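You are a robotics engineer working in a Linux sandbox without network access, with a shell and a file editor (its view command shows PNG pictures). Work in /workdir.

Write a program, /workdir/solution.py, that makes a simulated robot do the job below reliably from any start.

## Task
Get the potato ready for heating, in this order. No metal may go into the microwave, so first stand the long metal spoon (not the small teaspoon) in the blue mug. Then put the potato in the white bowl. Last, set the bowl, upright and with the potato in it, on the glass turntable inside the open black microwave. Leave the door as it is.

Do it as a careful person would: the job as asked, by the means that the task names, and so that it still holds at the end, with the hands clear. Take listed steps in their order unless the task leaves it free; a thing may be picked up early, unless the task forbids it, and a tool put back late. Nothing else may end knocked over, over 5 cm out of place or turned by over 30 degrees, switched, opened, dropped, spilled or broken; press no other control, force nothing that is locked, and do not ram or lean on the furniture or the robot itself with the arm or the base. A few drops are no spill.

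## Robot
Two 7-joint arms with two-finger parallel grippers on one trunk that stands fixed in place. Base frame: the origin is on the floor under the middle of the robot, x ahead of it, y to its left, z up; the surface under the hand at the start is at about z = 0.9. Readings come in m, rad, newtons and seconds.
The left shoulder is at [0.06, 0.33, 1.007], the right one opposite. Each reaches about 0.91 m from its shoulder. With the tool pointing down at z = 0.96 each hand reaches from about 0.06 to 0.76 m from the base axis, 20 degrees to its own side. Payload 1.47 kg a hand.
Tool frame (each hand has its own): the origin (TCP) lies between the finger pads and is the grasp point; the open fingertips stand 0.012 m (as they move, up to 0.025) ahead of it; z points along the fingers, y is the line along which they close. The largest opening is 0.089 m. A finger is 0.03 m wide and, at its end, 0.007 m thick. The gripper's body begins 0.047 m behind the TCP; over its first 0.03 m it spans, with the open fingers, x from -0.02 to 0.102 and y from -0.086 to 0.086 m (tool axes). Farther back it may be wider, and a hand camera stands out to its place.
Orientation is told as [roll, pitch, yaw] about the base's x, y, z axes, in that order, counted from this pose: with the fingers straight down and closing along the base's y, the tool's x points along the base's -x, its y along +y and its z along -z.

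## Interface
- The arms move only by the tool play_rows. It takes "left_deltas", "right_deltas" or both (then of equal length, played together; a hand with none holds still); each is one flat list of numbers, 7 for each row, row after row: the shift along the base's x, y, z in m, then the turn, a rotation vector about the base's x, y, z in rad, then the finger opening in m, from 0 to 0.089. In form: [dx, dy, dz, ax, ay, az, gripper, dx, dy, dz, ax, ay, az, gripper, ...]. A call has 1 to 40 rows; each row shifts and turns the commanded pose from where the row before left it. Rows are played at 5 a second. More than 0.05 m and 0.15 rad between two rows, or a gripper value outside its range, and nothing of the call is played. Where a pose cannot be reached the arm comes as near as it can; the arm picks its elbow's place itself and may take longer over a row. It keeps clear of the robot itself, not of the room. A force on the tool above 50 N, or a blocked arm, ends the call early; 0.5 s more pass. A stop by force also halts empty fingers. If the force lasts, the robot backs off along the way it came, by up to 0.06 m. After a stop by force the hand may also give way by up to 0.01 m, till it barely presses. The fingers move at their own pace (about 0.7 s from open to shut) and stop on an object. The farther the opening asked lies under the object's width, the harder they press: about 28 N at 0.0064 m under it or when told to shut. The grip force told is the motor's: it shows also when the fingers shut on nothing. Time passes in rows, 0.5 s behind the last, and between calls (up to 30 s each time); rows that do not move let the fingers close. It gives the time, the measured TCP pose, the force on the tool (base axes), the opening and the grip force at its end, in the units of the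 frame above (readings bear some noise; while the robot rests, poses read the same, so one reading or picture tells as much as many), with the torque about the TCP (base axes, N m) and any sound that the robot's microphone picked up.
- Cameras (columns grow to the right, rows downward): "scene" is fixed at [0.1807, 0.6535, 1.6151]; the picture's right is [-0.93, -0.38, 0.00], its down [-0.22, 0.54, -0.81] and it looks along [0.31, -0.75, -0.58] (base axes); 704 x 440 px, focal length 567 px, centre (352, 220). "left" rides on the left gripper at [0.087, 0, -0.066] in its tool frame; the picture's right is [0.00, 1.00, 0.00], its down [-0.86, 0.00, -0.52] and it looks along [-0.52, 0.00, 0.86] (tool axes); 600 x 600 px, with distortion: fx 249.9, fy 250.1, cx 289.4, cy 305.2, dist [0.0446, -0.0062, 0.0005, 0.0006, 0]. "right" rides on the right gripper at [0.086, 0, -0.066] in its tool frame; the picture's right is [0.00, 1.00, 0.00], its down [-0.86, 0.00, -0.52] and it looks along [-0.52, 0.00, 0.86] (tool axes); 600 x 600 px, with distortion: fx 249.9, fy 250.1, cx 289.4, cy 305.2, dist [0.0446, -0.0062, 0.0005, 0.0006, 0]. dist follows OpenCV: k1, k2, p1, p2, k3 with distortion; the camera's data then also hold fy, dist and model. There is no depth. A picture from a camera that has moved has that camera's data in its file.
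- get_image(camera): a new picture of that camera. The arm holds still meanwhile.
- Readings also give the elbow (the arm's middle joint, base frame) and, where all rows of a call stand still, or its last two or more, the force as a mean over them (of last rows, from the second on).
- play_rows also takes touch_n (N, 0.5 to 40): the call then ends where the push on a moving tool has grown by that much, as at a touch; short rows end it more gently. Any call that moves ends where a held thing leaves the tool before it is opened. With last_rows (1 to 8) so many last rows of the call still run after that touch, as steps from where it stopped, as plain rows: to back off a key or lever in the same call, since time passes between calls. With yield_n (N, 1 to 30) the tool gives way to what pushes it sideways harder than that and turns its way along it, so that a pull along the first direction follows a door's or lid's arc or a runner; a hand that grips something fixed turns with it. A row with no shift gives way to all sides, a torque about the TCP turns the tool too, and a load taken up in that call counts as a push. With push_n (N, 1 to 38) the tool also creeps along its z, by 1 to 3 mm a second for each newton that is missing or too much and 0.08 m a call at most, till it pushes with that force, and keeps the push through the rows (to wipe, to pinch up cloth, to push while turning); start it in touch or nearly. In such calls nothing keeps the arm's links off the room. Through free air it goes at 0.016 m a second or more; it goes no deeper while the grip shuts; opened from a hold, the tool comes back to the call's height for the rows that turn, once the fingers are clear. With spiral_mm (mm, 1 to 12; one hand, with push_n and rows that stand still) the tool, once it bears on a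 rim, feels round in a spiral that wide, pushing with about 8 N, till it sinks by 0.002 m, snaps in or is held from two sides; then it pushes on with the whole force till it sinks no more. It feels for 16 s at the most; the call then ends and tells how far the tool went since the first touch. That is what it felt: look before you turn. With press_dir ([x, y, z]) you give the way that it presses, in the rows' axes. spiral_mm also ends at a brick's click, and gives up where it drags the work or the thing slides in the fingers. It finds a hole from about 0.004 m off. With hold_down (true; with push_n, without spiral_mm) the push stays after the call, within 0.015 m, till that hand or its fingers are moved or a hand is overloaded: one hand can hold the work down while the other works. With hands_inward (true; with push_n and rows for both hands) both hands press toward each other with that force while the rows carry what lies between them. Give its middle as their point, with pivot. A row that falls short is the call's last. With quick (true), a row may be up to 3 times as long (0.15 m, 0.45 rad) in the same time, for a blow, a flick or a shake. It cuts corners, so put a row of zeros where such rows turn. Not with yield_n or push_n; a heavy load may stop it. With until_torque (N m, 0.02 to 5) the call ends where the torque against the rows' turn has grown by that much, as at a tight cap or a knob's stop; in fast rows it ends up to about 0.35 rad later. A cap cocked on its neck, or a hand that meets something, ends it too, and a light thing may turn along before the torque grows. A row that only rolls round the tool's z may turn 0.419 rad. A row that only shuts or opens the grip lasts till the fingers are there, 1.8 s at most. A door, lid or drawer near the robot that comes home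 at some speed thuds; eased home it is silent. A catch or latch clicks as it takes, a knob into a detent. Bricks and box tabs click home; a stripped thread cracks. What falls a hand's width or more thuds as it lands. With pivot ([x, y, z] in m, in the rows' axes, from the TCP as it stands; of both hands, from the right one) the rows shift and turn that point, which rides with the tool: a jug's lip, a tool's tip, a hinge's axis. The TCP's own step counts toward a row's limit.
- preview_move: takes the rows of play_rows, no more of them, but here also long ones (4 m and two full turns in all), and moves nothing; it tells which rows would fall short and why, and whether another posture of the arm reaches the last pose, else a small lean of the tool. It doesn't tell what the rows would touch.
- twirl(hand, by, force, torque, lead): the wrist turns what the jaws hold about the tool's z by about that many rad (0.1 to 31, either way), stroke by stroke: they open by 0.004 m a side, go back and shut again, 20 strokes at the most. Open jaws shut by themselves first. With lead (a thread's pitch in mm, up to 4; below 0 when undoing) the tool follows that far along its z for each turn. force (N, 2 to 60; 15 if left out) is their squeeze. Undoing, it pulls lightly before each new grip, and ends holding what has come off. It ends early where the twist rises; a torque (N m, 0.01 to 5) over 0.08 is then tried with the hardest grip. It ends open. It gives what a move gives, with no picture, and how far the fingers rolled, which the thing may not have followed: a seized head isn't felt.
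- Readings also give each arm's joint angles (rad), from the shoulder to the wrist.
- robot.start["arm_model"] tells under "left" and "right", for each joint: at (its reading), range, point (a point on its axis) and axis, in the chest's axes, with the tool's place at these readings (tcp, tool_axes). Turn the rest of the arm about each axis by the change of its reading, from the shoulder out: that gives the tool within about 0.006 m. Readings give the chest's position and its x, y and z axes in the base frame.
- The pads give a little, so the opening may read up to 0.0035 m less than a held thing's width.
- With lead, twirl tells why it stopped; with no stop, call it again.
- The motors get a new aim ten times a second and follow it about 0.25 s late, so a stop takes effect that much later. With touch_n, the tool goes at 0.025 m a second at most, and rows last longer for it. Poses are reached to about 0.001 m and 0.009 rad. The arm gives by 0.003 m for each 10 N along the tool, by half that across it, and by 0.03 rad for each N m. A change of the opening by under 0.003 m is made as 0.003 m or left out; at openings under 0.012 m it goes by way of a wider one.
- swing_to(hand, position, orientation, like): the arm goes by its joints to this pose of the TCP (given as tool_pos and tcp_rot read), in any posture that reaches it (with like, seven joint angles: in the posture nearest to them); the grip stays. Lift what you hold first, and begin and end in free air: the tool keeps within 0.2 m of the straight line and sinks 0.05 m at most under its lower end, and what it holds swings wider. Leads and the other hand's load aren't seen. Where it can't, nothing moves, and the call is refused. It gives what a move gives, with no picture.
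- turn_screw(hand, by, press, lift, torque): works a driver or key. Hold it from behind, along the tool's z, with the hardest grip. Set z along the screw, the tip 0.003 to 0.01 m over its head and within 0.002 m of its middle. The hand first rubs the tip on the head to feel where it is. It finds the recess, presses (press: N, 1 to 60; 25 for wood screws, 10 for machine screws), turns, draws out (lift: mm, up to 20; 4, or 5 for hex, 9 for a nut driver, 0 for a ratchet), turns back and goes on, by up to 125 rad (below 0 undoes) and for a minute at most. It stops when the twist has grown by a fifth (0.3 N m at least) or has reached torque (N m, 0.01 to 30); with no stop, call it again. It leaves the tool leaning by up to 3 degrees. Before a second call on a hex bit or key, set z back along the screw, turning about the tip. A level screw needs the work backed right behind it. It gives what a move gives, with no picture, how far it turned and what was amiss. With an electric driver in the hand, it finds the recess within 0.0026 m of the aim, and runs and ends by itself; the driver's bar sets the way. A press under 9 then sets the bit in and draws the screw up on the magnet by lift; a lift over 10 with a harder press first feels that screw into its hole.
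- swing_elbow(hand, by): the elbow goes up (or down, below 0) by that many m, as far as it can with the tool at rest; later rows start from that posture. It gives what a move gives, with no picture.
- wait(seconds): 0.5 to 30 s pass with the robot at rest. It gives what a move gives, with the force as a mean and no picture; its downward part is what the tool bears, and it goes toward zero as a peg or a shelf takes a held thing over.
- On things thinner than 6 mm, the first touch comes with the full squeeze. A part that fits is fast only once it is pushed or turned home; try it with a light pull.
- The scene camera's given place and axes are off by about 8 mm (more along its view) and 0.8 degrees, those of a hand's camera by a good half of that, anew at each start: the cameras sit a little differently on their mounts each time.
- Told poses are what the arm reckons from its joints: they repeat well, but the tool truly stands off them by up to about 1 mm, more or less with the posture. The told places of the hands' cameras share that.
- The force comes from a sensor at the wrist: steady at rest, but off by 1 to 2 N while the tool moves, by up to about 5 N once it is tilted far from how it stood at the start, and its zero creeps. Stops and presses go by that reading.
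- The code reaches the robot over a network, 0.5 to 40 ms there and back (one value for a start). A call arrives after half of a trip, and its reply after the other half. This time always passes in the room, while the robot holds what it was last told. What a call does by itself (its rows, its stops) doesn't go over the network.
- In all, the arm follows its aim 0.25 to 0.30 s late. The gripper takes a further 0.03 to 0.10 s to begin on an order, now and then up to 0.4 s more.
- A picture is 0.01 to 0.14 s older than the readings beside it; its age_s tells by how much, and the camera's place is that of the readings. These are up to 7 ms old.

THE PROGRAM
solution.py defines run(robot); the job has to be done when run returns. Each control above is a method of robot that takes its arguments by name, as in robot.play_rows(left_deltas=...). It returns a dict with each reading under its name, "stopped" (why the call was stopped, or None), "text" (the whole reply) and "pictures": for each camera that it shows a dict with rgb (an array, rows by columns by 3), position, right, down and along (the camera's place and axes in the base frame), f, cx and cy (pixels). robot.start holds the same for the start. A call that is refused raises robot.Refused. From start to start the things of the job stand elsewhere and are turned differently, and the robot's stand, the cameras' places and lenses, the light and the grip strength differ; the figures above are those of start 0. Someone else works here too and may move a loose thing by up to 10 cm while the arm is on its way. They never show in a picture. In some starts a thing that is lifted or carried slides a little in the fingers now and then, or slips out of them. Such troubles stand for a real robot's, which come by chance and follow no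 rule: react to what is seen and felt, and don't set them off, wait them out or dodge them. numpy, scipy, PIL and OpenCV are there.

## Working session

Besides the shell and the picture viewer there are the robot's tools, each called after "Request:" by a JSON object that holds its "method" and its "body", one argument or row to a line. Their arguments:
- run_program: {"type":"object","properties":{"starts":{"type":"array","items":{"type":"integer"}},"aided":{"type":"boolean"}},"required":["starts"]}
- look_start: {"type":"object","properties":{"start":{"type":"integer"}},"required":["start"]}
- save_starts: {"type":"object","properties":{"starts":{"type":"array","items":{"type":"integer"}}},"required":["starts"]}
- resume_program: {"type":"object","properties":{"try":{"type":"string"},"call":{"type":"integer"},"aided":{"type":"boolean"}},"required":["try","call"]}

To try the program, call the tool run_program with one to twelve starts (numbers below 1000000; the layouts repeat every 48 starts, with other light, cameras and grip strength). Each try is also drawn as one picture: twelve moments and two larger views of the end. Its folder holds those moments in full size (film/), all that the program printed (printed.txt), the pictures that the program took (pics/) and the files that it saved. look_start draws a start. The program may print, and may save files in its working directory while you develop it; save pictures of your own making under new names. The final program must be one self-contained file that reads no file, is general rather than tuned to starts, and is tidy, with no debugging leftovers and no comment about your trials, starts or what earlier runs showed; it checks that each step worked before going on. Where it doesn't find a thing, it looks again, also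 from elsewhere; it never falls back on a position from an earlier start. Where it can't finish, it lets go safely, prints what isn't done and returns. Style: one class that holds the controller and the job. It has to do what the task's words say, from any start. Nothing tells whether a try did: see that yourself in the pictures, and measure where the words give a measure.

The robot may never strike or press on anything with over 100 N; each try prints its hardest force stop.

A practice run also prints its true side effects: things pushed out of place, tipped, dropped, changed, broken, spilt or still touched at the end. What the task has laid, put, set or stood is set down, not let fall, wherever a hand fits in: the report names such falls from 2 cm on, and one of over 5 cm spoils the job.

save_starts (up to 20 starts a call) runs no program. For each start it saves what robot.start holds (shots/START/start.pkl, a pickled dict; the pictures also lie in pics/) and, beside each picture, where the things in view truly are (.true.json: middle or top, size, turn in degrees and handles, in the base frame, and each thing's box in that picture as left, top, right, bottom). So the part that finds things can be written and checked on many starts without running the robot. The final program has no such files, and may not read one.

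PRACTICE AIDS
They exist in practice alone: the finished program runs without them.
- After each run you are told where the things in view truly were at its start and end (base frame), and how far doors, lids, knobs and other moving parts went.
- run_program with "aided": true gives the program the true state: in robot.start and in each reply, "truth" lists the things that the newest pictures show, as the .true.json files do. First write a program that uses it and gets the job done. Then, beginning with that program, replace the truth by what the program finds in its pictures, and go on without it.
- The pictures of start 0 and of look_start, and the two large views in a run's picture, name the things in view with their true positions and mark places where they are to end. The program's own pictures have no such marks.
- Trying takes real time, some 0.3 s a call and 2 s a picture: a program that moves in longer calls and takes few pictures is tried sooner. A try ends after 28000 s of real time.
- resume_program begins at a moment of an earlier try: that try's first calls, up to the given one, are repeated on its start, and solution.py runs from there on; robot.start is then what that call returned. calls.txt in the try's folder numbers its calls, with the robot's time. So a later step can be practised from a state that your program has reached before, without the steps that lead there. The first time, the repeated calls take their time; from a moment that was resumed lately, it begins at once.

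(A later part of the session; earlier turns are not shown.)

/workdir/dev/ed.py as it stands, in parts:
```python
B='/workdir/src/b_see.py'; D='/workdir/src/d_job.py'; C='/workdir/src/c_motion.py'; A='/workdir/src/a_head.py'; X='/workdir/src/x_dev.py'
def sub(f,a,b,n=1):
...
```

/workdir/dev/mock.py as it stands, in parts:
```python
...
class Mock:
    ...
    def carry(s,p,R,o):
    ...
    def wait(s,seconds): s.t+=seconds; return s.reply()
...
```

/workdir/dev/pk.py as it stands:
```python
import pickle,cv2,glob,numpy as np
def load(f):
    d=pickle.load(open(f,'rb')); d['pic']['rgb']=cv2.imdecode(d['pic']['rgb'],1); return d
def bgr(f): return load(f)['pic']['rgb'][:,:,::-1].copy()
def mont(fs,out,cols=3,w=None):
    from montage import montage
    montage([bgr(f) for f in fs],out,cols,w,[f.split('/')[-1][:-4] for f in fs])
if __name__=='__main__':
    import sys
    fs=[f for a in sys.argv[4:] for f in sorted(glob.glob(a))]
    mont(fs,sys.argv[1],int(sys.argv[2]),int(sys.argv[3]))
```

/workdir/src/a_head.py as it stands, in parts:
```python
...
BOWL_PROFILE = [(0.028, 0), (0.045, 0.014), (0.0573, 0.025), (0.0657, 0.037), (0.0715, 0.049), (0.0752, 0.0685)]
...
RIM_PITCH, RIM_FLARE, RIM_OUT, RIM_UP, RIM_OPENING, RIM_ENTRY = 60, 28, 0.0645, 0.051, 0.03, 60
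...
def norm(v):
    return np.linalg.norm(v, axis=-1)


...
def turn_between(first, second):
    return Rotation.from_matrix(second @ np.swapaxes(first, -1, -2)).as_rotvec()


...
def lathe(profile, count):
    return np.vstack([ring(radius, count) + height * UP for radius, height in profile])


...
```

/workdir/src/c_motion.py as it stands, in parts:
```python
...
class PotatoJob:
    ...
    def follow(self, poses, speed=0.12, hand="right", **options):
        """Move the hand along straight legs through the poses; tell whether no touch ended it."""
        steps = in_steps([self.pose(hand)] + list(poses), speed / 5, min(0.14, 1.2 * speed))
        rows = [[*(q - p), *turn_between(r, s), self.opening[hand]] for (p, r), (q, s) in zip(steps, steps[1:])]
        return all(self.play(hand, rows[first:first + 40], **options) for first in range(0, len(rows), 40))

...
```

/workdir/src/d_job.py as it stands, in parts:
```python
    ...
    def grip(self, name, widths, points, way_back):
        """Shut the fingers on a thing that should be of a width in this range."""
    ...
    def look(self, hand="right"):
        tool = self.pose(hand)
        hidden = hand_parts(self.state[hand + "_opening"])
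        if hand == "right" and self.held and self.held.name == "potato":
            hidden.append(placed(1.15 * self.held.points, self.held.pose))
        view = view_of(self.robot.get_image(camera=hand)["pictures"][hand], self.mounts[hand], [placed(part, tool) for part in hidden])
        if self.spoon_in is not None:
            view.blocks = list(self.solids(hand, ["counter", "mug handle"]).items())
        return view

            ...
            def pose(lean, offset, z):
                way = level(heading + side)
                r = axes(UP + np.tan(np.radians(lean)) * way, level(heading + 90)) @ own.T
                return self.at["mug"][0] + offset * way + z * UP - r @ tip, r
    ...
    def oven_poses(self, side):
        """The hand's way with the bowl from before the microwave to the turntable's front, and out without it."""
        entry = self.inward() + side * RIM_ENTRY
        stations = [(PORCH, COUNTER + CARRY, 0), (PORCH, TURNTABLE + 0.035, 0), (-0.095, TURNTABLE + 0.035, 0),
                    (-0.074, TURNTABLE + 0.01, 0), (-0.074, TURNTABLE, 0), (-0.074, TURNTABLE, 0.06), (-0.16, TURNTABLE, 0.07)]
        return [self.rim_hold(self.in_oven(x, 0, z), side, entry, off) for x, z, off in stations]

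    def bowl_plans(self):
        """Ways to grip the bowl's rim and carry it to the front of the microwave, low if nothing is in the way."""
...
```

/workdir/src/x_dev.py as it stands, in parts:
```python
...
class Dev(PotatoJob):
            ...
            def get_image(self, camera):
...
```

Request:
{"method": "run_program", "body": {
  "starts": [1027,2044,3101,4158,5215,6272,7329,8386,9443,10500],
  "aided": true
}}

```text
start 1027: the program ran to its end; ended at 194 s after 99 calls; force stops 0; side effects: none; picture: runs/020_start1027/film.png
truly, at the start (base frame, m): spoon middle [0.525, -0.014, 0.959], turned -81.0 degrees; mug middle [0.344, 0.041, 0.947], turned 1.0 degrees; potato middle [0.491, -0.22, 0.926], turned -173.0 degrees; cereal bowl middle [0.53, -0.07, 0.934], turned -90.0 degrees; microwave cavity top [0.923, -0.23, 0.965], turned -106.0 degrees; microwave door middle [0.661, 0.062, 1.042], turned to 100.0 degrees (shut 0.0, open 100.0)
truly, at the end (base frame, m): spoon middle [0.319, 0.069, 0.984], turned -75.0 degrees; mug middle [0.344, 0.041, 0.947], turned 1.0 degrees; potato middle [0.927, -0.225, 1.001], turned 119.0 degrees; cereal bowl middle [0.92, -0.227, 0.999], turned -134.0 degrees; microwave door middle [0.661, 0.062, 1.042], turned to 100.0 degrees (shut 0.0, open 100.0)
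truly, parts that move: microwave door turns from 0 (shut) to 100 (open) degrees: 100 at the start, 100 to 100 on the way, 100 at the end; thaw by time key slides from 0 (shut) to 1 (open) mm: -0 at the start, -0 to -0 on the way, -0 at the end; popcorn key slides from 0 (shut) to 1 (open) mm: -0 at the start, -0 to -0 on the way, -0 at the end; thaw by weight key slides from 0 (shut) to 1 (open) mm: -0 at the start, -0 to -0 on the way, -0 at the end; baked potato key slides from 0 (shut) to 1 (open) mm: -0 at the start, -0 to -0 on the way, -0 at the end; mixed vegetables key slides from 0 (shut) to 1 (open) mm: -0 at the start, -0 to -0 on the way, -0 at the end; hot drink key slides from 0 (shut) to 1 (open) mm: -0 at the start, -0 to -0 on the way, -0 at the end; pizza key slides from 0 (shut) to 1 (open) mm: -0 at the start, -0 to -0 on the way, -0 at the end
Done: the spoon stands in the mug, and the bowl with the potato on the turntable.

start 2044: the program ran to its end; ended at 496 s after 323 calls; force stops 0; side effects: none; picture: runs/020_start2044/film.png
truly, at the start (base frame, m): spoon middle [0.475, -0.064, 0.959], turned -81.0 degrees; mug middle [0.365, 0.052, 0.947], turned -162.0 degrees; potato middle [0.274, -0.178, 0.926], turned -61.0 degrees; cereal bowl middle [0.48, -0.12, 0.934], turned -90.0 degrees; microwave cavity top [0.873, -0.28, 0.965], turned -106.0 degrees; microwave door middle [0.611, 0.012, 1.042], turned to 100.0 degrees (shut 0.0, open 100.0); phone charger middle [0.816, -0.088, 1.186], turned -16.0 degrees; bun top middle [0.601, 0.3, 0.95]; beef patty middle [0.601, 0.297, 0.928]; brown sauce bottle flip lid middle [0.83, 0.26, 1.1], turned to -0.0 degrees (shut 0.0, open 150.0); bun base middle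 [0.599, 0.3, 0.914]; burger plate middle [0.6, 0.3, 0.91], turned -90.0 degrees; wallet flap middle [0.878, -0.165, 1.186], turned to -0.0 degrees (shut 0.0, open 175.0); wallet middle [0.878, -0.165, 1.178], turned -105.0 degrees; sheet of kitchen paper middle [0.81, 0.115, 0.9], its own corners [[0.705, 0.215, 0.9], [0.705, 0.015, 0.9], [0.915, 0.015, 0.9], [0.915, 0.215, 0.9]], 100% lying open; tissue pack middle [0.828, -0.252, 1.185], turned -105.0 degrees
truly, at the end (base frame, m): spoon middle [0.375, 0.032, 0.983], turned 74.0 degrees; mug middle [0.365, 0.052, 0.947], turned -162.0 degrees; potato middle [0.795, -0.25, 1.002], turned -82.0 degrees; cereal bowl middle [0.789, -0.251, 1.002], turned -149.0 degrees
truly, parts that move: microwave door turns from 0 (shut) to 100 (open) degrees: 100 at the start, 100 to 100 on the way, 100 at the end; brown sauce bottle flip lid turns from 0 (shut) to 150 (open) degrees: -0 at the start, -0 to -0 on the way, -0 at the end; wallet flap turns from 0 (shut) to 175 (open) degrees: -0 at the start, -0 to -0 on the way, -0 at the end; thaw by time key slides from 0 (shut) to 1 (open) mm: -0 at the start, -0 to -0 on the way, -0 at the end; thaw by weight key slides from 0 (shut) to 1 (open) mm: -0 at the start, -0 to -0 on the way, -0 at the end; cook power key slides from 0 (shut) to 1 (open) mm: -0 at the start, -0 to -0 on the way, -0 at the end; ten sec key slides from 0 (shut) to 1 (open) mm: -0 at the start, -0 to -0 on the way, -0 at the end; weight down key slides from 0 (shut) to 1 (open) mm: -0 at the start, -0 to -0 on the way, -0 at the end
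Setback load_oven the bowl catches on its way in
Setback take_stock not to be found: the bowl and the potato
Setback take_stock not to be found: the bowl and the potato
Setback take_stock not to be found: the bowl and the potato
Setback take_stock not to be found: the bowl and the potato
Setback take_stock not to be found: the bowl and the potato
Setback take_stock not to be found: the bowl and the potato
Setback take_stock not to be found: the bowl and the potato
Setback take_stock not to be found: the bowl and the potato
Setback take_stock not to be found: the bowl and the potato
Setback take_stock not to be found: the bowl and the potato
Not done: the potato is not in the bowl; the bowl is not in the microwave; the bowl is not on the turntable's middle

start 3101: the program ran to its end; ended at 220 s after 118 calls; force stops 0; side effects: none; picture: runs/020_start3101/film.png
truly, at the start (base frame, m): spoon middle [0.475, 0.036, 0.959], turned -81.0 degrees; mug middle [0.278, 0.166, 0.947], turned -137.0 degrees; potato middle [0.328, -0.126, 0.926], turned 71.0 degrees; cereal bowl middle [0.48, -0.02, 0.934], turned -90.0 degrees; microwave cavity top [0.873, -0.18, 0.965], turned -106.0 degrees; microwave wall switch middle [0.566, -0.489, 1.046], turned to 10.0 degrees (shut -10.0, open 10.0); thaw by weight key middle [0.644, -0.374, 1.101], slid to -0.0 (shut 0.0, open 0.001); thaw by time key middle [0.652, -0.343, 1.101], slid to -0.0 (shut 0.0, open 0.001); pizza key middle [0.642, -0.379, 1.081], slid to -0.0 (shut 0.0, open 0.001); baked potato key middle [0.648, -0.359, 1.081], slid to -0.0 (shut 0.0, open 0.001); ready meal key middle [0.642, -0.379, 1.065], slid to -0.0 (shut 0.0, open 0.001); popcorn key middle [0.654, -0.339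, 1.081], slid to -0.0 (shut 0.0, open 0.001); hot drink key middle [0.648, -0.359, 1.065], slid to -0.0 (shut 0.0, open 0.001); mixed vegetables key middle [0.654, -0.339, 1.065], slid to -0.0 (shut 0.0, open 0.001); ten sec key middle [0.642, -0.379, 1.046], slid to -0.0 (shut 0.0, open 0.001); one min key middle [0.648, -0.359, 1.046], slid to -0.0 (shut 0.0, open 0.001)
truly, at the end (base frame, m): spoon middle [0.283, 0.206, 0.984], turned -73.0 degrees; mug middle [0.278, 0.166, 0.947], turned -137.0 degrees; potato middle [0.874, -0.178, 0.999], turned -81.0 degrees; cereal bowl middle [0.869, -0.179, 0.999], turned -150.0 degrees; microwave door middle [0.611, 0.112, 1.042], turned to 100.0 degrees (shut 0.0, open 100.0)
truly, parts that move: microwave wall switch turns from -10 (shut) to 10 (open) degrees: 10 at the start, 10 to 10 on the way, 10 at the end; thaw by weight key slides from 0 (shut) to 1 (open) mm: -0 at the start, -0 to -0 on the way, -0 at the end; thaw by time key slides from 0 (shut) to 1 (open) mm: -0 at the start, -0 to -0 on the way, -0 at the end; pizza key slides from 0 (shut) to 1 (open) mm: -0 at the start, -0 to -0 on the way, -0 at the end; baked potato key slides from 0 (shut) to 1 (open) mm: -0 at the start, -0 to -0 on the way, -0 at the end; ready meal key slides from 0 (shut) to 1 (open) mm: -0 at the start, -0 to -0 on the way, -0 at the end; popcorn key slides from 0 (shut) to 1 (open) mm: -0 at the start, -0 to -0 on the way, -0 at the end; hot drink key slides from 0 (shut) to 1 (open) mm: -0 at the start, -0 to -0 on the way, -0 at the end
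Done: the spoon stands in the mug, and the bowl with the potato on the turntable.

start 4158: the program ran to its end; ended at 216 s after 119 calls; force stops 0; side effects: none; picture: runs/020_start4158/film.png
truly, at the start (base frame, m): spoon middle [0.475, 0.036, 0.959], turned -81.0 degrees; mug middle [0.272, 0.141, 0.947], turned -11.0 degrees; potato middle [0.239, 0.018, 0.926], turned 104.0 degrees; cereal bowl middle [0.48, -0.02, 0.934], turned -90.0 degrees; microwave cavity top [0.873, -0.18, 0.965], turned -106.0 degrees; microwave door middle [0.611, 0.112, 1.042], turned to 100.0 degrees (shut 0.0, open 100.0)
truly, at the end (base frame, m): spoon middle [0.246, 0.171, 0.984], turned -75.0 degrees; mug middle [0.272, 0.141, 0.947], turned -11.0 degrees; potato middle [0.869, -0.176, 0.999], turned 106.0 degrees; cereal bowl middle [0.869, -0.178, 0.999], turned -151.0 degrees; microwave door middle [0.611, 0.112, 1.042], turned to 100.0 degrees (shut 0.0, open 100.0)
truly, parts that move: microwave door turns from 0 (shut) to 100 (open) degrees: 100 at the start, 100 to 100 on the way, 100 at the end; thaw by time key slides from 0 (shut) to 1 (open) mm: -0 at the start, -0 to -0 on the way, -0 at the end; popcorn key slides from 0 (shut) to 1 (open) mm: -0 at the start, -0 to -0 on the way, -0 at the end; thaw by weight key slides from 0 (shut) to 1 (open) mm: -0 at the start, -0 to -0 on the way, -0 at the end; baked potato key slides from 0 (shut) to 1 (open) mm: -0 at the start, -0 to -0 on the way, -0 at the end; mixed vegetables key slides from 0 (shut) to 1 (open) mm: -0 at the start, -0 to -0 on the way, -0 at the end; hot drink key slides from 0 (shut) to 1 (open) mm: -0 at the start, -0 to -0 on the way, -0 at the end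; pizza key slides from 0 (shut) to 1 (open) mm: -0 at the start, -0 to -0 on the way, -0 at the end
Done: the spoon stands in the mug, and the bowl with the potato on the turntable.

start 5215: the program ran to its end; ended at 211 s after 116 calls; force stops 0; side effects: none; picture: runs/020_start5215/film.png
truly, at the start (base frame, m): spoon middle [0.525, -0.064, 0.959], turned -81.0 degrees; mug middle [0.303, -0.037, 0.947], turned 173.0 degrees; potato middle [0.418, -0.368, 0.926], turned -5.0 degrees; cereal bowl middle [0.53, -0.12, 0.934], turned -90.0 degrees; microwave cavity top [0.923, -0.28, 0.965], turned -106.0 degrees; microwave door middle [0.661, 0.012, 1.042], turned to 100.0 degrees (shut 0.0, open 100.0)
truly, at the end (base frame, m): spoon middle [0.313, -0.008, 0.987], turned -75.0 degrees; mug middle [0.303, -0.037, 0.947], turned 173.0 degrees; potato middle [0.92, -0.278, 0.999], turned -73.0 degrees; cereal bowl middle [0.922, -0.278, 0.999], turned -150.0 degrees; microwave door middle [0.661, 0.012, 1.042], turned to 100.0 degrees (shut 0.0, open 100.0)
truly, parts that move: microwave door turns from 0 (shut) to 100 (open) degrees: 100 at the start, 100 to 100 on the way, 100 at the end; thaw by time key slides from 0 (shut) to 1 (open) mm: -0 at the start, -0 to -0 on the way, -0 at the end; popcorn key slides from 0 (shut) to 1 (open) mm: -0 at the start, -0 to -0 on the way, -0 at the end; mixed vegetables key slides from 0 (shut) to 1 (open) mm: -0 at the start, -0 to -0 on the way, -0 at the end; thaw by weight key slides from 0 (shut) to 1 (open) mm: -0 at the start, -0 to -0 on the way, -0 at the end; baked potato key slides from 0 (shut) to 1 (open) mm: -0 at the start, -0 to -0 on the way, -0 at the end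; ten min key slides from 0 (shut) to 1 (open) mm: -0 at the start, -0 to -0 on the way, -0 at the end; hot drink key slides from 0 (shut) to 1 (open) mm: -0 at the start, -0 to -0 on the way, -0 at the end
Done: the spoon stands in the mug, and the bowl with the potato on the turntable.

start 6272: the program ran to its end; ended at 198 s after 101 calls; force stops 0; side effects: none; picture: runs/020_start6272/film.png
truly, at the start (base frame, m): spoon middle [0.525, -0.064, 0.959], turned -81.0 degrees; mug middle [0.301, 0.039, 0.947], turned -7.0 degrees; potato middle [0.416, -0.357, 0.926], turned -161.0 degrees; cereal bowl middle [0.53, -0.12, 0.934], turned -90.0 degrees; microwave cavity top [0.923, -0.28, 0.965], turned -106.0 degrees; microwave door middle [0.661, 0.012, 1.042], turned to 100.0 degrees (shut 0.0, open 100.0); bun top middle [0.651, 0.3, 0.95]; phone charger middle [0.866, -0.088, 1.186], turned -16.0 degrees; beef patty middle [0.651, 0.297, 0.928]; bun base middle [0.649, 0.3, 0.914]
truly, at the end (base frame, m): spoon middle [0.276, 0.067, 0.983], turned -74.0 degrees; mug middle [0.301, 0.039, 0.947], turned -7.0 degrees; cereal bowl middle [0.92, -0.278, 0.999], turned -134.0 degrees; microwave door middle [0.661, 0.012, 1.042], turned to 100.0 degrees (shut 0.0, open 100.0)
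truly, parts that move: microwave door turns from 0 (shut) to 100 (open) degrees: 100 at the start, 100 to 100 on the way, 100 at the end; thaw by time key slides from 0 (shut) to 1 (open) mm: -0 at the start, -0 to -0 on the way, -0 at the end; popcorn key slides from 0 (shut) to 1 (open) mm: -0 at the start, -0 to -0 on the way, -0 at the end; mixed vegetables key slides from 0 (shut) to 1 (open) mm: -0 at the start, -0 to -0 on the way, -0 at the end; thaw by weight key slides from 0 (shut) to 1 (open) mm: -0 at the start, -0 to -0 on the way, -0 at the end; baked potato key slides from 0 (shut) to 1 (open) mm: -0 at the start, -0 to -0 on the way, -0 at the end; ten min key slides from 0 (shut) to 1 (open) mm: -0 at the start, -0 to -0 on the way, -0 at the end; hot drink key slides from 0 (shut) to 1 (open) mm: -0 at the start, -0 to -0 on the way, -0 at the end
Done: the spoon stands in the mug, and the bowl with the potato on the turntable.

start 7329: the program ran to its end; ended at 198 s after 105 calls; force stops 0; side effects: none; picture: runs/020_start7329/film.png
truly, at the start (base frame, m): spoon middle [0.475, -0.064, 0.959], turned -81.0 degrees; mug middle [0.306, -0.008, 0.947], turned -81.0 degrees; potato middle [0.227, -0.321, 0.926], turned 92.0 degrees; cereal bowl middle [0.48, -0.12, 0.934], turned -90.0 degrees; microwave cavity top [0.873, -0.28, 0.965], turned -106.0 degrees; microwave door middle [0.611, 0.012, 1.042], turned to 100.0 degrees (shut 0.0, open 100.0); thaw by time key middle [0.652, -0.444, 1.101], slid to -0.0 (shut 0.0, open 0.001); popcorn key middle [0.654, -0.439, 1.081], slid to -0.0 (shut 0.0, open 0.001); thaw by weight key middle [0.643, -0.474, 1.101], slid to -0.0 (shut 0.0, open 0.001); baked potato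 key middle [0.648, -0.459, 1.081], slid to -0.0 (shut 0.0, open 0.001); mixed vegetables key middle [0.654, -0.439, 1.065], slid to -0.0 (shut 0.0, open 0.001); pizza key middle [0.642, -0.479, 1.081], slid to -0.0 (shut 0.0, open 0.001); hot drink key middle [0.648, -0.459, 1.065], slid to -0.0 (shut 0.0, open 0.001); ten min key middle [0.654, -0.439, 1.046], slid to -0.0 (shut 0.0, open 0.001); ready meal key middle [0.642, -0.479, 1.065], slid to -0.0 (shut 0.0, open 0.001); one min key middle [0.648, -0.459, 1.046], slid to -0.0 (shut 0.0, open 0.001)
truly, at the end (base frame, m): spoon middle [0.297, 0.036, 0.983], turned -76.0 degrees; mug middle [0.306, -0.008, 0.947], turned -81.0 degrees; cereal bowl middle [0.869, -0.277, 0.999], turned -133.0 degrees; microwave door middle [0.611, 0.012, 1.042], turned to 100.0 degrees (shut 0.0, open 100.0)
truly, parts that move: microwave door turns from 0 (shut) to 100 (open) degrees: 100 at the start, 100 to 100 on the way, 100 at the end; thaw by time key slides from 0 (shut) to 1 (open) mm: -0 at the start, -0 to -0 on the way, -0 at the end; popcorn key slides from 0 (shut) to 1 (open) mm: -0 at the start, -0 to -0 on the way, -0 at the end; thaw by weight key slides from 0 (shut) to 1 (open) mm: -0 at the start, -0 to -0 on the way, -0 at the end; baked potato key slides from 0 (shut) to 1 (open) mm: -0 at the start, -0 to -0 on the way, -0 at the end; mixed vegetables key slides from 0 (shut) to 1 (open) mm: -0 at the start, -0 to -0 on the way, -0 at the end; pizza key slides from 0 (shut) to 1 (open) mm: -0 at the start, -0 to -0 on the way, -0 at the end; hot drink key slides from 0 (shut) to 1 (open) mm: -0 at the start, -0 to -0 on the way, -0 at the end
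Done: the spoon stands in the mug, and the bowl with the potato on the turntable.

start 8386: the program ran to its end; ended at 194 s after 98 calls; force stops 0; side effects: none; picture: runs/020_start8386/film.png
truly, at the start (base frame, m): spoon middle [0.525, -0.064, 0.959], turned -81.0 degrees; mug middle [0.333, 0.068, 0.947], turned 118.0 degrees; potato middle [0.338, -0.083, 0.926], turned 109.0 degrees; cereal bowl middle [0.53, -0.12, 0.934], turned -90.0 degrees; microwave cavity top [0.923, -0.28, 0.965], turned -106.0 degrees; microwave door middle [0.661, 0.012, 1.042], turned to 100.0 degrees (shut 0.0, open 100.0); bun top middle [0.651, 0.3, 0.95]; beef patty middle [0.651, 0.297, 0.928]; bun base middle [0.649, 0.3, 0.914]; burger plate middle [0.65, 0.3, 0.91], turned -90.0 degrees
truly, at the end (base frame, m): spoon middle [0.332, 0.077, 0.983], turned -75.0 degrees; mug middle [0.332, 0.068, 0.947], turned 118.0 degrees; potato middle [0.917, -0.276, 0.999], turned 109.0 degrees; cereal bowl middle [0.917, -0.276, 0.999], turned -148.0 degrees; microwave door middle [0.661, 0.012, 1.042], turned to 100.0 degrees (shut 0.0, open 100.0)
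truly, parts that move: microwave door turns from 0 (shut) to 100 (open) degrees: 100 at the start, 100 to 100 on the way, 100 at the end; thaw by time key slides from 0 (shut) to 1 (open) mm: -0 at the start, -0 to -0 on the way, -0 at the end; thaw by weight key slides from 0 (shut) to 1 (open) mm: -0 at the start, -0 to -0 on the way, -0 at the end; popcorn key slides from 0 (shut) to 1 (open) mm: -0 at the start, -0 to -0 on the way, -0 at the end; mixed vegetables key slides from 0 (shut) to 1 (open) mm: -0 at the start, -0 to -0 on the way, -0 at the end; baked potato key slides from 0 (shut) to 1 (open) mm: -0 at the start, -0 to -0 on the way, -0 at the end; ten min key slides from 0 (shut) to 1 (open) mm: -0 at the start, -0 to -0 on the way, -0 at the end; hot drink key slides from 0 (shut) to 1 (open) mm: -0 at the start, -0 to -0 on the way, -0 at the end
Done: the spoon stands in the mug, and the bowl with the potato on the turntable.

start 9443: the program ran to its end; ended at 194 s after 97 calls; force stops 0; side effects: none; picture: runs/020_start9443/film.png
truly, at the start (base frame, m): spoon middle [0.525, -0.014, 0.959], turned -81.0 degrees; mug middle [0.353, 0.042, 0.947], turned -70.0 degrees; potato middle [0.429, -0.272, 0.926], turned -56.0 degrees; cereal bowl middle [0.53, -0.07, 0.934], turned -90.0 degrees; microwave cavity top [0.923, -0.23, 0.965], turned -106.0 degrees; microwave door middle [0.661, 0.062, 1.042], turned to 100.0 degrees (shut 0.0, open 100.0); thaw by time key middle [0.702, -0.394, 1.101], slid to -0.0 (shut 0.0, open 0.001)
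truly, at the end (base frame, m): spoon middle [0.339, 0.085, 0.982], turned -75.0 degrees; mug middle [0.353, 0.042, 0.947], turned -70.0 degrees; potato middle [0.916, -0.227, 0.999], turned -68.0 degrees; cereal bowl middle [0.918, -0.227, 0.999], turned -148.0 degrees; microwave door middle [0.661, 0.062, 1.042], turned to 100.0 degrees (shut 0.0, open 100.0)
truly, parts that move: microwave door turns from 0 (shut) to 100 (open) degrees: 100 at the start, 100 to 100 on the way, 100 at the end; thaw by time key slides from 0 (shut) to 1 (open) mm: -0 at the start, -0 to -0 on the way, -0 at the end; thaw by weight key slides from 0 (shut) to 1 (open) mm: -0 at the start, -0 to -0 on the way, -0 at the end; popcorn key slides from 0 (shut) to 1 (open) mm: -0 at the start, -0 to -0 on the way, -0 at the end; baked potato key slides from 0 (shut) to 1 (open) mm: -0 at the start, -0 to -0 on the way, -0 at the end; mixed vegetables key slides from 0 (shut) to 1 (open) mm: -0 at the start, -0 to -0 on the way, -0 at the end; hot drink key slides from 0 (shut) to 1 (open) mm: -0 at the start, -0 to -0 on the way, -0 at the end; pizza key slides from 0 (shut) to 1 (open) mm: -0 at the start, -0 to -0 on the way, -0 at the end
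Done: the spoon stands in the mug, and the bowl with the potato on the turntable.

start 10500: the program ran to its end; ended at 204 s after 103 calls; force stops 0; side effects: none; picture: runs/020_start10500/film.png
truly, at the start (base frame, m): spoon middle [0.525, -0.014, 0.959], turned -81.0 degrees; mug middle [0.337, 0.027, 0.947], turned 64.0 degrees; potato middle [0.505, -0.25, 0.926], turned -148.0 degrees; cereal bowl middle [0.53, -0.07, 0.934], turned -90.0 degrees; microwave cavity top [0.923, -0.23, 0.965], turned -106.0 degrees; microwave door middle [0.661, 0.062, 1.042], turned to 100.0 degrees (shut 0.0, open 100.0); phone charger middle [0.866, -0.038, 1.186], turned -16.0 degrees; thaw by time key middle [0.702, -0.394, 1.101], slid to -0.0 (shut 0.0, open 0.001); popcorn key middle [0.704, -0.389, 1.081], slid to -0.0 (shut 0.0, open 0.001); thaw by weight key middle [0.693, -0.424, 1.101], slid to -0.0 (shut 0.0, open 0.001); mixed vegetables key middle [0.704, -0.389, 1.065], slid to -0.0 (shut 0.0, open 0.001)
truly, at the end (base frame, m): spoon middle [0.315, 0.036, 0.984], turned -60.0 degrees; mug middle [0.337, 0.027, 0.947], turned 64.0 degrees; potato middle [0.922, -0.227, 0.999], turned 110.0 degrees; cereal bowl middle [0.92, -0.229, 0.999], turned -149.0 degrees; microwave door middle [0.661, 0.062, 1.042], turned to 100.0 degrees (shut 0.0, open 100.0)
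truly, parts that move: microwave door turns from 0 (shut) to 100 (open) degrees: 100 at the start, 100 to 100 on the way, 100 at the end; thaw by time key slides from 0 (shut) to 1 (open) mm: -0 at the start, -0 to -0 on the way, -0 at the end; popcorn key slides from 0 (shut) to 1 (open) mm: -0 at the start, -0 to -0 on the way, -0 at the end; thaw by weight key slides from 0 (shut) to 1 (open) mm: -0 at the start, -0 to -0 on the way, -0 at the end; mixed vegetables key slides from 0 (shut) to 1 (open) mm: -0 at the start, -0 to -0 on the way, -0 at the end; hot drink key slides from 0 (shut) to 1 (open) mm: -0 at the start, -0 to -0 on the way, -0 at the end; ten min key slides from 0 (shut) to 1 (open) mm: -0 at the start, -0 to -0 on the way, -0 at the end; one min key slides from 0 (shut) to 1 (open) mm: -0 at the start, -0 to -0 on the way, -0 at the end
Done: the spoon stands in the mug, and the bowl with the potato on the turntable.
```

```bash
cd /workdir && python3 dev/sum.py 'runs/020_*'; sed -n '/gripped bowl/,$p' runs/020_start2044/log.txt | head -22 | cut -c1-170; cd dev; python3 pk.py /tmp/a.png 2 600 $(ls ../runs/020_start2044/p*lookinto* | head -2)
```

```text
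1027 .S.P.B.C. b:2mm 0.83>0.25 m:1mm 0.73>0.26 p:10mm 0.72>0.75 s:2mm 0.69>0.46 held ['0.72=4', '0.73=7', '0.58=4'] 193.7s
       gs86 rs135 gp36 rp47 gb50F-0.4 rb120F-1.4 tipmoved 1 10 2
2044 .S.P.B!?.B.!.!.!.!.!.!.!.!.!.!? b:3mm 0.70>0.18 m:3mm 0.69>0.43 p:4mm 0.73>0.47 s:3mm 0.65>0.47 held ['0.76=4', '0.62=5', '0.68=5'] 496.1s
       151.2 SETBACK the bowl catches on its way in p=[0.6413, -0.2483, 1.0497] F=[1.2, 0.1, -5.5] o=0.0223
       247.1 SETBACK not to be found: the bowl and the potato p=[0.1755, -0.1063, 1.2695] F=[0.6, -0.2, 0.0] o=0.0883
       276.3 SETBACK not to be found: the bowl and the potato p=[0.1776, -0.1054, 1.2693] F=[0.1, 0.2, 0.2] o=0.0883
       304.6 SETBACK not to be found: the bowl and the potato p=[0.176, -0.1051, 1.2698] F=[0.7, 0.2, 0.0] o=0.0883
       331.7 SETBACK not to be found: the bowl and the potato p=[0.1754, -0.1052, 1.2697] F=[0.3, -0.1, -0.1] o=0.0883
       359.0 SETBACK not to be found: the bowl and the potato p=[0.1758, -0.1054, 1.2696] F=[0.1, 0.3, -0.3] o=0.0883
       386.0 SETBACK not to be found: the bowl and the potato p=[0.1763, -0.1056, 1.2695] F=[0.3, -0.1, 0.0] o=0.0883
       412.9 SETBACK not to be found: the bowl and the potato p=[0.1759, -0.1051, 1.2691] F=[0.5, 0.3, -0.3] o=0.0883
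       440.4 SETBACK not to be found: the bowl and the potato p=[0.1752, -0.1047, 1.2703] F=[0.3, 0.6, -0.6] o=0.0883
       468.1 SETBACK not to be found: the bowl and the potato p=[0.1744, -0.1046, 1.2696] F=[0.5, 0.4, -0.3] o=0.0883
       496.1 SETBACK not to be found: the bowl and the potato p=[0.1753, -0.1044, 1.2692] F=[0.8, 0.1, -0.1] o=0.0883
       gs88 rs157 gp35 rp47 gb51F-0.4 rb73F-5.3 gb50F-1.1 rb135F-2.8 tipmoved 1 1 0
3101 .S.P.B.C. b:3mm 0.63>0.23 m:2mm 0.69>0.30 p:4mm 0.83>0.38 s:3mm 0.72>0.48 held ['0.75=4', '0.71=6', '0.54=5'] 220.2s
       gs86 rs132 gp35 rp46 gb50F-0.8 rb121F-2.0 tipmoved 2 1 1
4158 .S.P.B.C. b:4mm 0.84>0.37 m:3mm 0.72>0.32 p:3mm 0.75>0.50 s:2mm 0.74>0.60 held ['0.76=3', '0.78=7', '0.71=5'] 216.1s
       gs86 rs130 gp34 rp42 gb50F-0.6 rb113F-2.8 tipmoved 2 1 0
5215 .S.P.B.C. b:3mm 0.72>0.55 m:2mm 0.67>0.30 p:6mm 0.67>0.59 s:2mm 0.67>0.51 held ['0.67=2', '0.69=2', '0.54=3'] 210.9s
       gs86 rs137 gp34 rp44 gb52F-0.3 rb114F-1.6 tipmoved 4 1 1
6272 .S.P.B.C. b:3mm 0.69>0.23 m:3mm 0.64>0.22 p:5mm 0.82>0.60 s:2mm 0.58>0.50 held ['0.73=3', '0.68=5', '0.60=5'] 198.0s
       gs86 rs142 gp35 rp43 gb50F-0.7 rb114F-1.2 tipmoved 2 1 0
7329 .S.P.B.C. b:3mm 0.86>0.59 m:3mm 0.74>0.24 p:5mm 0.73>0.51 s:3mm 0.66>0.46 held ['0.73=6', '0.73=5', '0.70=5'] 198.1s
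       gs86 rs126 gp35 rp43 gb51F-2.4 rb114F0.8 tipmoved 1 6 1
8386 .S.P.B.C. b:3mm 0.69>0.31 m:3mm 0.63>0.29 p:3mm 0.75>0.37 s:3mm 0.71>0.48 held ['0.71=3', '0.74=5', '0.58=5'] 193.5s
       gs86 rs128 gp35 rp43 gb51F-0.4 rb114F-3.3 tipmoved 3 1 1
9443 .S.P.B.C. b:3mm 0.84>0.29 m:2mm 0.77>0.32 p:2mm 0.85>0.57 s:3mm 0.64>0.21 held ['0.73=4', '0.72=7', '0.66=6'] 193.6s
       gs86 rs130 gp35 rp44 gb51F-0.3 rb114F-3.6 tipmoved 0 1 0
10500 .S.P.B.C. b:2mm 0.83>0.20 m:1mm 0.60>0.32 p:5mm 0.78>0.64 s:2mm 0.70>0.46 held ['0.74=2', '0.73=5', '0.38=2'] 204.1s
       gs85 rs131 gp34 rp43 gb51F0.1 rb112F-1.4 tipmoved 6 4 2
 140.1 gripped bowl p=[0.462, -0.1829, 0.951] F=[0.3, 0.2, -0.4] o=0.0149
 151.2 STOP stopped in row 3 (right hand): the force on the tool changed [] p=[0.6413, -0.2483, 1.0497] F=[1.2, 0.1, -5.5] o=0.0223
 151.2 SETBACK the bowl catches on its way in p=[0.6413, -0.2483, 1.0497] F=[1.2, 0.1, -5.5] o=0.0223
 151.2 STEP set_back
 155.9 STOP stopped in row 1 (right hand): the force on the tool changed [] p=[0.5577, -0.2213, 0.9734] F=[0.3, 0.2, -5.3] o=0.018
 155.9 release bowl p=[0.5577, -0.2213, 0.9734] F=[0.3, 0.2, -5.3] o=0.018
 157.7 STEP take_stock
 161.9 look p26 lookintooven right
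 161.9    TRUTH potato [ 0.615 -0.204  0.934] -79.0 8
 161.9    TRUTH bowl [ 0.612 -0.205  0.934] -150.0 0
 163.7 look p27 lookintooven right
 163.7   in oven False False False
 180.1 look p28 survey right
 180.1 look p29 survey left
 180.1   find bowl True 0.92/0.62 other 0.11/1.00 e=2.8
 180.1   find mug True 0.77/0.81 other 0.27/0.58 e=2.7 a=-2
 180.1   find potato True 0.86/1.00 other 0.00/0.00 e=4.1 a=-9
 180.1   find spoon False 0.00/0.00 other 0.30/0.44 
 180.1   find in mug 0.65 e=10
 180.1 STEP load_oven
 188.9 plan 38 ((-1, 0, 0.025), 0.0265) cpu 0.4
 188.9 look p30 watch right
```

View /tmp/a.png

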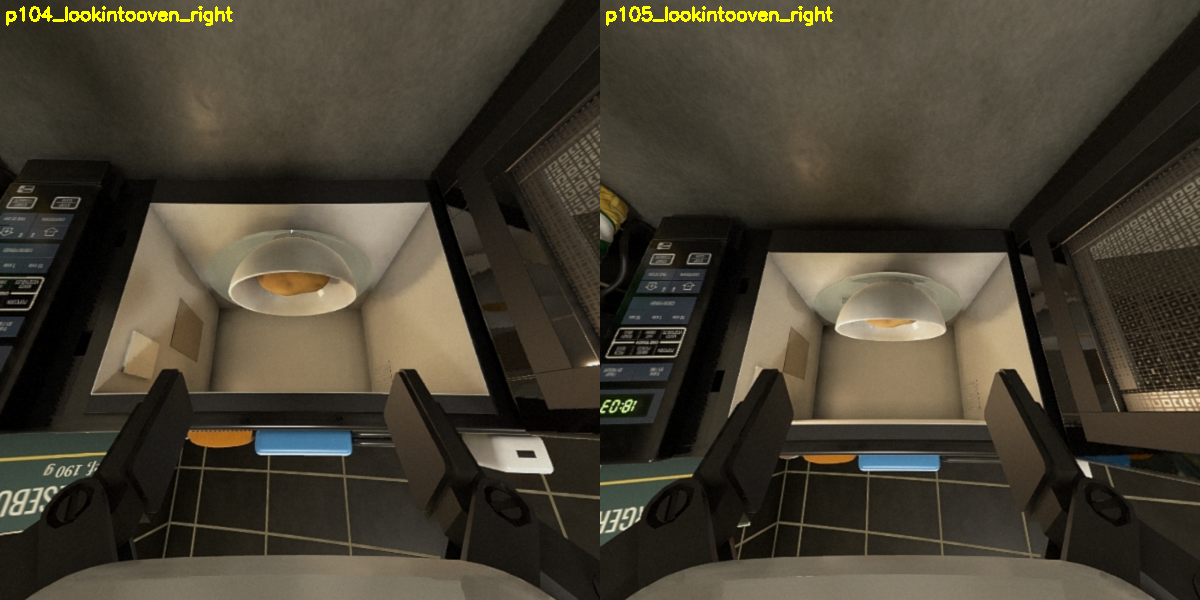

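```bash
cd /workdir && sed -n '/188.9 look p30/,$p' runs/020_start2044/log.txt | grep -E "grip|STOP|release|TRUTH" | head -8 | cut -c1-170; grep -n -E " (13[5-9]|14[0-9]|15[0-6])\.[0-9]" runs/020_start2044/calls.txt | cut -c1-110 | head -20; cat src/x_hold2.py | head -40
```

```text
 196.2 grip bowl p=[0.5479, -0.2211, 0.9511] F=[0.5, 0.3, -0.1] o=0.0295
 198.6 gripped bowl p=[0.5479, -0.2217, 0.9503] F=[0.4, 0.3, -1.1] o=0.0149
 212.0 STOP stopped in row 8 (right hand): the force on the tool changed [] p=[0.7261, -0.2714, 1.0389] F=[0.3, 0.3, -5.0] o=0.018
 215.4 release bowl p=[0.7253, -0.2718, 1.0352] F=[-0.4, 0.2, -2.8] o=0.018
 226.3    TRUTH potato [ 0.795 -0.25   1.002] -82.0 6
 226.3    TRUTH bowl [ 0.789 -0.251  1.002] -149.0 6
77:77 137.7 s play_rows
78:78 140.1 s play_rows
79:79 142.4 s play_rows
80:80 145.7 s play_rows
81:81 148.0 s play_rows
82:82 151.2 s play_rows
83:83 154.8 s play_rows
84:84 155.9 s play_rows

def hold_pose(foot, side, heading, pitch, ahead, out, up, flare):
    wall = turn([1, 0, 0], -side * flare) @ UP
    fingers = np.cos(np.radians(pitch)) * level(0) - np.sin(np.radians(pitch)) * wall
    return foot + turn(UP, heading) @ [ahead, side * out, up], turn(UP, heading) @ axes(fingers, -np.sin(np.radians(pitch)) * level(0) - np.cos(np.radians(pitch)) * wall), turn(UP, heading) @ wall

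def run(robot):
    print(robot.start.keys())
    J = PotatoJob(robot)
    def truth(tag):
        r = robot.get_image(camera='right'); T = {t['name']: t for t in r['truth']}
        J.take_truth([t for t in r['truth'] if 'cavity' in t['name']], 'x')
        t = T['cereal bowl']; p, R = J.pose()
        J.bowl = at_height(t['centre'], COUNTER)
        if 'potato' in T: J.yaw = (T['potato']['yaw'] + 90) % 180 - 90
        print(f"{J.state['time']:6.1f}   ", tag, t['centre'], t['yaw'], 'tilt', t['tilt'], 'in hand', (R.T @ (np.array(t['centre']) - p)).round(3), 'o', J.state['right_opening'], J.state['right_gripper_force'], J.state['right_force'], J.state['right_moment'])
    J.take_truth(robot.start['truth'], 'x')
    J.oven = Record(centre=np.array([0.873, -0.18, 0.965]), heading=-16)
    J.potato = None
    truth('start')
    for side, heading, hold in HOLDS:
        heading = J.yaw + heading; print('HOLD', side, heading, hold)
        J.set_fingers(0.026)
        p, r, wall = hold_pose(J.bowl, side, heading, *hold)
        above = (p + 0.06 * wall, r)
        if not J.go_to([above, (p, r), (p + 0.05 * UP, r)]):
            print('no way'); continue
        J.follow([(p + 0.04 * wall, r)])
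        J.follow([(p, r)], touch_n=4)
        for rows in (2, 2, 2, 5, 5, 5, 3, 3, 8, 8):
            J.set_fingers(0.0, rows); a = J.state['right_opening'], J.state['right_gripper_force']
            J.play('right', [[0] * 7] * 3); b = J.state['right_opening'], J.state['right_gripper_force']
            J.play('right', [[0] * 6 + [0.006]] * 2); c = J.state['right_opening'], J.state['right_gripper_force']
            J.play('right', [[0] * 7] * 2); d = J.state['right_opening'], J.state['right_gripper_force']
            print(rows, J.state['time'], a, b, c, d)
            J.set_fingers(0.026, 2)

HOLDS = [(-1, -10, (60, 0, 0.066, 0.051, 28))]
```

```bash
cd /workdir && cat > src/x_p3.py <<'E'

def run(robot):
    job = Dev(robot)
    d = pickle.loads(STATE)
    job.at, job.mounts, job.handle, job.spoon_in, job.sightings = d['at'], d['mounts'], d['handle'], 'mug', None
    job.opening['right'] = RIM_OPENING
    plan = min(job.bowl_plans(), key=lambda plan: norm(plan.poses[1][0] - job.pose()[0]) + norm(turn_between(plan.poses[1][1], job.pose()[1])) + plan.kind[2])
    above, grasp, *carry = plan.poses
    porch, high, mouth, low, down, off, out = job.oven_poses(plan.kind[0])
    def see(tag):
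        job.look(); job.look('left')
        t = [t for t in robot.get_image(camera='right')['truth'] if 'bowl' in t['name']][0]; s = job.state
        print(tag, 'tilt', t['tilt'], ((np.array(t['centre']) - job.pose()[0]) @ job.pose()[1] * 1000).round(), 'z', round((t['centre'][2] - job.pose()[0][2]) * 1000), s['right_opening'], s['right_gripper_force'], s['right_force'], s['right_moment'])
    job.grip("bowl", (0.003, 0.024), lathe(BOWL_PROFILE, 20), [above, grasp]); see('grip')
    job.follow(carry[:1], 0.04); see('lift')
    job.follow(carry[1:4], 0.1); see('half')
    job.follow(carry[4:], 0.1); see('porch')
    job.follow([high], 0.08); see('high')
    robot.wait(seconds=5); see('later')
E
cat > dev/probe.sh <<'E'
# usage: probe.sh probe.py state.pkl
cd /workdir/src; cat a_head.py b_see.py c_motion.py d_job.py x_dev.py > ../solution.py
python3 - "$2" >> ../solution.py <<'P'
import sys,pickle,glob
d=pickle.load(open(glob.glob('/workdir/'+sys.argv[1])[0],'rb')); print('STATE =',repr(pickle.dumps({k:d[k] for k in ('at','mounts','handle','held','spoon_in')})))
P
cat $1 >> ../solution.py
E
grep -B12 "grip bowl" runs/020_start2044/log.txt | grep look | head -2; sh dev/probe.sh x_p3.py 'runs/020_start2044/p25*'
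```

```text
 119.5 look p23 survey left
 130.8 look p24 watch right
```

Request:
{"method": "resume_program", "body": {
  "try": "020_start2044",
  "call": 77,
  "aided": true
}}

```text
start 2044: the program ran to its end; ended at 158 s after 24 calls; force stops 0; side effects: white bowl is still touched; picture: runs/021_start2044/film.png
truly, at the start (base frame, m): spoon middle [0.475, -0.064, 0.959], turned -81.0 degrees; mug middle [0.365, 0.052, 0.947], turned -162.0 degrees; potato middle [0.274, -0.178, 0.926], turned -61.0 degrees; cereal bowl middle [0.48, -0.12, 0.934], turned -90.0 degrees; microwave cavity top [0.873, -0.28, 0.965], turned -106.0 degrees; microwave door middle [0.611, 0.012, 1.042], turned to 100.0 degrees (shut 0.0, open 100.0); phone charger middle [0.816, -0.088, 1.186], turned -16.0 degrees; bun top middle [0.601, 0.3, 0.95]; beef patty middle [0.601, 0.297, 0.928]; brown sauce bottle flip lid middle [0.83, 0.26, 1.1], turned to -0.0 degrees (shut 0.0, open 150.0); bun base middle [0.599, 0.3, 0.914]; burger plate middle [0.6, 0.3, 0.91], turned -90.0 degrees; wallet flap middle [0.878, -0.165, 1.186], turned to -0.0 degrees (shut 0.0, open 175.0); wallet middle [0.878, -0.165, 1.178], turned -105.0 degrees; sheet of kitchen paper middle [0.81, 0.115, 0.9], its own corners [[0.705, 0.215, 0.9], [0.705, 0.015, 0.9], [0.915, 0.015, 0.9], [0.915, 0.215, 0.9]], 100% lying open; tissue pack middle [0.828, -0.252, 1.185], turned -105.0 degrees
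truly, at the end (base frame, m): spoon middle [0.375, 0.032, 0.983], turned 74.0 degrees; mug middle [0.365, 0.052, 0.947], turned -162.0 degrees; potato middle [0.623, -0.205, 1.036], turned -71.0 degrees; cereal bowl middle [0.625, -0.205, 1.036], turned -149.0 degrees; microwave door middle [0.611, 0.012, 1.042], turned to 100.0 degrees (shut 0.0, open 100.0); weight down key middle [0.652, -0.443, 1.012], slid to -0.0 (shut 0.0, open 0.001); thaw by time key middle [0.652, -0.444, 1.101], slid to -0.0 (shut 0.0, open 0.001); countdown key middle [0.652, -0.443, 0.997], slid to -0.0 (shut 0.0, open 0.001); cook power key middle [0.648, -0.459, 1.031], slid to -0.0 (shut 0.0, open 0.001); weight up key middle [0.644, -0.474, 1.012], slid to -0.0 (shut 0.0, open 0.001); ten sec key middle [0.642, -0.479, 1.046], slid to -0.0 (shut 0.0, open 0.001); thaw by weight key middle [0.643, -0.474, 1.101], slid to -0.0 (shut 0.0, open 0.001); time of day key middle [0.644, -0.474, 0.997], slid to -0.0 (shut 0.0, open 0.001); start key middle [0.643, -0.477, 0.977], slid to -0.0 (shut 0.0, open 0.001); door release button middle [0.652, -0.458, 0.93], slid to -0.0 (shut 0.0, open 0.007); tissue pack middle [0.828, -0.252, 1.185], turned -105.0 degrees
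truly, parts that move: microwave door turns from 0 (shut) to 100 (open) degrees: 100 at the start, 100 to 100 on the way, 100 at the end; brown sauce bottle flip lid turns from 0 (shut) to 150 (open) degrees: -0 at the start, -0 to -0 on the way, -0 at the end; wallet flap turns from 0 (shut) to 175 (open) degrees: -0 at the start, -0 to -0 on the way, -0 at the end; thaw by time key slides from 0 (shut) to 1 (open) mm: -0 at the start, -0 to -0 on the way, -0 at the end; thaw by weight key slides from 0 (shut) to 1 (open) mm: -0 at the start, -0 to -0 on the way, -0 at the end; cook power key slides from 0 (shut) to 1 (open) mm: -0 at the start, -0 to -0 on the way, -0 at the end; ten sec key slides from 0 (shut) to 1 (open) mm: -0 at the start, -0 to -0 on the way, -0 at the end; weight down key slides from 0 (shut) to 1 (open) mm: -0 at the start, -0 to -0 on the way, -0 at the end
grip tilt 1 [24. 54. 39.] z -16 0.0149 20.9 [0.3, -0.2, 0.1] [-0.27, 0.14, 0.02]
lift tilt 0 [23. 55. 39.] z -15 0.0149 21.0 [0.5, -0.2, -4.4] [-0.29, 0.21, 0.05]
half tilt 0 [24. 54. 40.] z -15 0.0149 20.5 [0.1, 0.4, -4.7] [-0.24, 0.28, 0.01]
porch tilt 0 [24. 55. 39.] z -15 0.0149 20.9 [0.1, 0.2, -4.9] [-0.09, 0.35, 0.07]
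high tilt 0 [25. 55. 38.] z -14 0.0149 20.5 [0.3, 0.3, -4.7] [-0.07, 0.38, 0.05]
later tilt 0 [24. 54. 38.] z -14 0.0149 20.5 [0.3, 0.3, -4.7] [-0.07, 0.38, 0.05]
```

```bash
cd /workdir && cat > src/x_p3.py <<'E'

def run(robot):
    job = Dev(robot)
    d = pickle.loads(STATE)
    job.at, job.mounts, job.handle, job.spoon_in, job.sightings = d['at'], d['mounts'], d['handle'], 'mug', None
    def see(tag):
        job.look(); job.look('left')
        t = [t for t in robot.get_image(camera='right')['truth'] if 'bowl' in t['name']][0]; s = job.state
        print(tag, 'tilt', t['tilt'], ((np.array(t['centre']) - job.pose()[0]) @ job.pose()[1] * 1000).round(), 'z', round((t['centre'][2] - job.pose()[0][2]) * 1000), s['right_opening'], s['right_gripper_force'], s['right_force'], s['right_moment'])
    see('now')
E
sh dev/probe.sh x_p3.py 'runs/020_start2044/p25*'; ls runs/020_start2044/ runs/020_start2044/film | grep -v pkl | tr '\n' ' '
```

```text
runs/020_start2044/: calls.txt film film.png log.txt pics printed.txt solution.py  runs/020_start2044/film: 00_0s.png 01_26s.png 02_50s.png 03_77s.png 04_100s.png 05_131s.png 06_155s.png 07_196s.png 08_249s.png 09_319s.png 10_400s.png 11_496s.png 
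```

Request:
{"method": "resume_program", "body": {
  "try": "020_start2044",
  "call": 81,
  "aided": true
}}

```text
start 2044: the program ran to its end; ended at 148 s after 3 calls; force stops 0; side effects: white bowl is still touched; picture: runs/022_start2044/film.png
truly, at the start (base frame, m): spoon middle [0.475, -0.064, 0.959], turned -81.0 degrees; mug middle [0.365, 0.052, 0.947], turned -162.0 degrees; potato middle [0.274, -0.178, 0.926], turned -61.0 degrees; cereal bowl middle [0.48, -0.12, 0.934], turned -90.0 degrees; microwave cavity top [0.873, -0.28, 0.965], turned -106.0 degrees; microwave door middle [0.611, 0.012, 1.042], turned to 100.0 degrees (shut 0.0, open 100.0); phone charger middle [0.816, -0.088, 1.186], turned -16.0 degrees; bun top middle [0.601, 0.3, 0.95]; beef patty middle [0.601, 0.297, 0.928]; brown sauce bottle flip lid middle [0.83, 0.26, 1.1], turned to -0.0 degrees (shut 0.0, open 150.0); bun base middle [0.599, 0.3, 0.914]; burger plate middle [0.6, 0.3, 0.91], turned -90.0 degrees; wallet flap middle [0.878, -0.165, 1.186], turned to -0.0 degrees (shut 0.0, open 175.0); wallet middle [0.878, -0.165, 1.178], turned -105.0 degrees; sheet of kitchen paper middle [0.81, 0.115, 0.9], its own corners [[0.705, 0.215, 0.9], [0.705, 0.015, 0.9], [0.915, 0.015, 0.9], [0.915, 0.215, 0.9]], 100% lying open; tissue pack middle [0.828, -0.252, 1.185], turned -105.0 degrees
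truly, at the end (base frame, m): spoon middle [0.375, 0.032, 0.983], turned 74.0 degrees; mug middle [0.365, 0.052, 0.947], turned -162.0 degrees; potato middle [0.652, -0.214, 1.037], turned -71.0 degrees; cereal bowl middle [0.654, -0.214, 1.036], turned -149.0 degrees; weight down key middle [0.652, -0.443, 1.012], slid to -0.0 (shut 0.0, open 0.001); thaw by time key middle [0.652, -0.444, 1.101], slid to -0.0 (shut 0.0, open 0.001); countdown key middle [0.652, -0.443, 0.997], slid to -0.0 (shut 0.0, open 0.001); one min key middle [0.648, -0.459, 1.046], slid to -0.0 (shut 0.0, open 0.001); cook power key middle [0.648, -0.459, 1.031], slid to -0.0 (shut 0.0, open 0.001); microwave door middle [0.611, 0.012, 1.042], turned to 100.0 degrees (shut 0.0, open 100.0); weight up key middle [0.644, -0.474, 1.012], slid to -0.0 (shut 0.0, open 0.001); ten sec key middle [0.642, -0.479, 1.046], slid to -0.0 (shut 0.0, open 0.001); ready meal key middle [0.642, -0.479, 1.065], slid to -0.0 (shut 0.0, open 0.001); thaw by weight key middle [0.643, -0.474, 1.101], slid to -0.0 (shut 0.0, open 0.001); time of day key middle [0.644, -0.474, 0.997], slid to -0.0 (shut 0.0, open 0.001); pizza key middle [0.642, -0.479, 1.081], slid to -0.0 (shut 0.0, open 0.001)
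truly, parts that move: microwave door turns from 0 (shut) to 100 (open) degrees: 100 at the start, 100 to 100 on the way, 100 at the end; brown sauce bottle flip lid turns from 0 (shut) to 150 (open) degrees: -0 at the start, -0 to -0 on the way, -0 at the end; wallet flap turns from 0 (shut) to 175 (open) degrees: -0 at the start, -0 to -0 on the way, -0 at the end; stop key slides from 0 (shut) to 1 (open) mm: -0 at the start, -0 to -0 on the way, -0 at the end; countdown key slides from 0 (shut) to 1 (open) mm: -0 at the start, -0 to -0 on the way, -0 at the end; weight down key slides from 0 (shut) to 1 (open) mm: -0 at the start, -0 to -0 on the way, -0 at the end; door release button slides from 0 (shut) to 7 (open) mm: -0 at the start, -0 to -0 on the way, -0 at the end; cook power key slides from 0 (shut) to 1 (open) mm: -0 at the start, -0 to -0 on the way, -0 at the end
now tilt 0 [24. 54. 39.] z -15 0.0149 20.6 [0.0, 0.1, -4.7] [-0.03, 0.35, 0.1]
```

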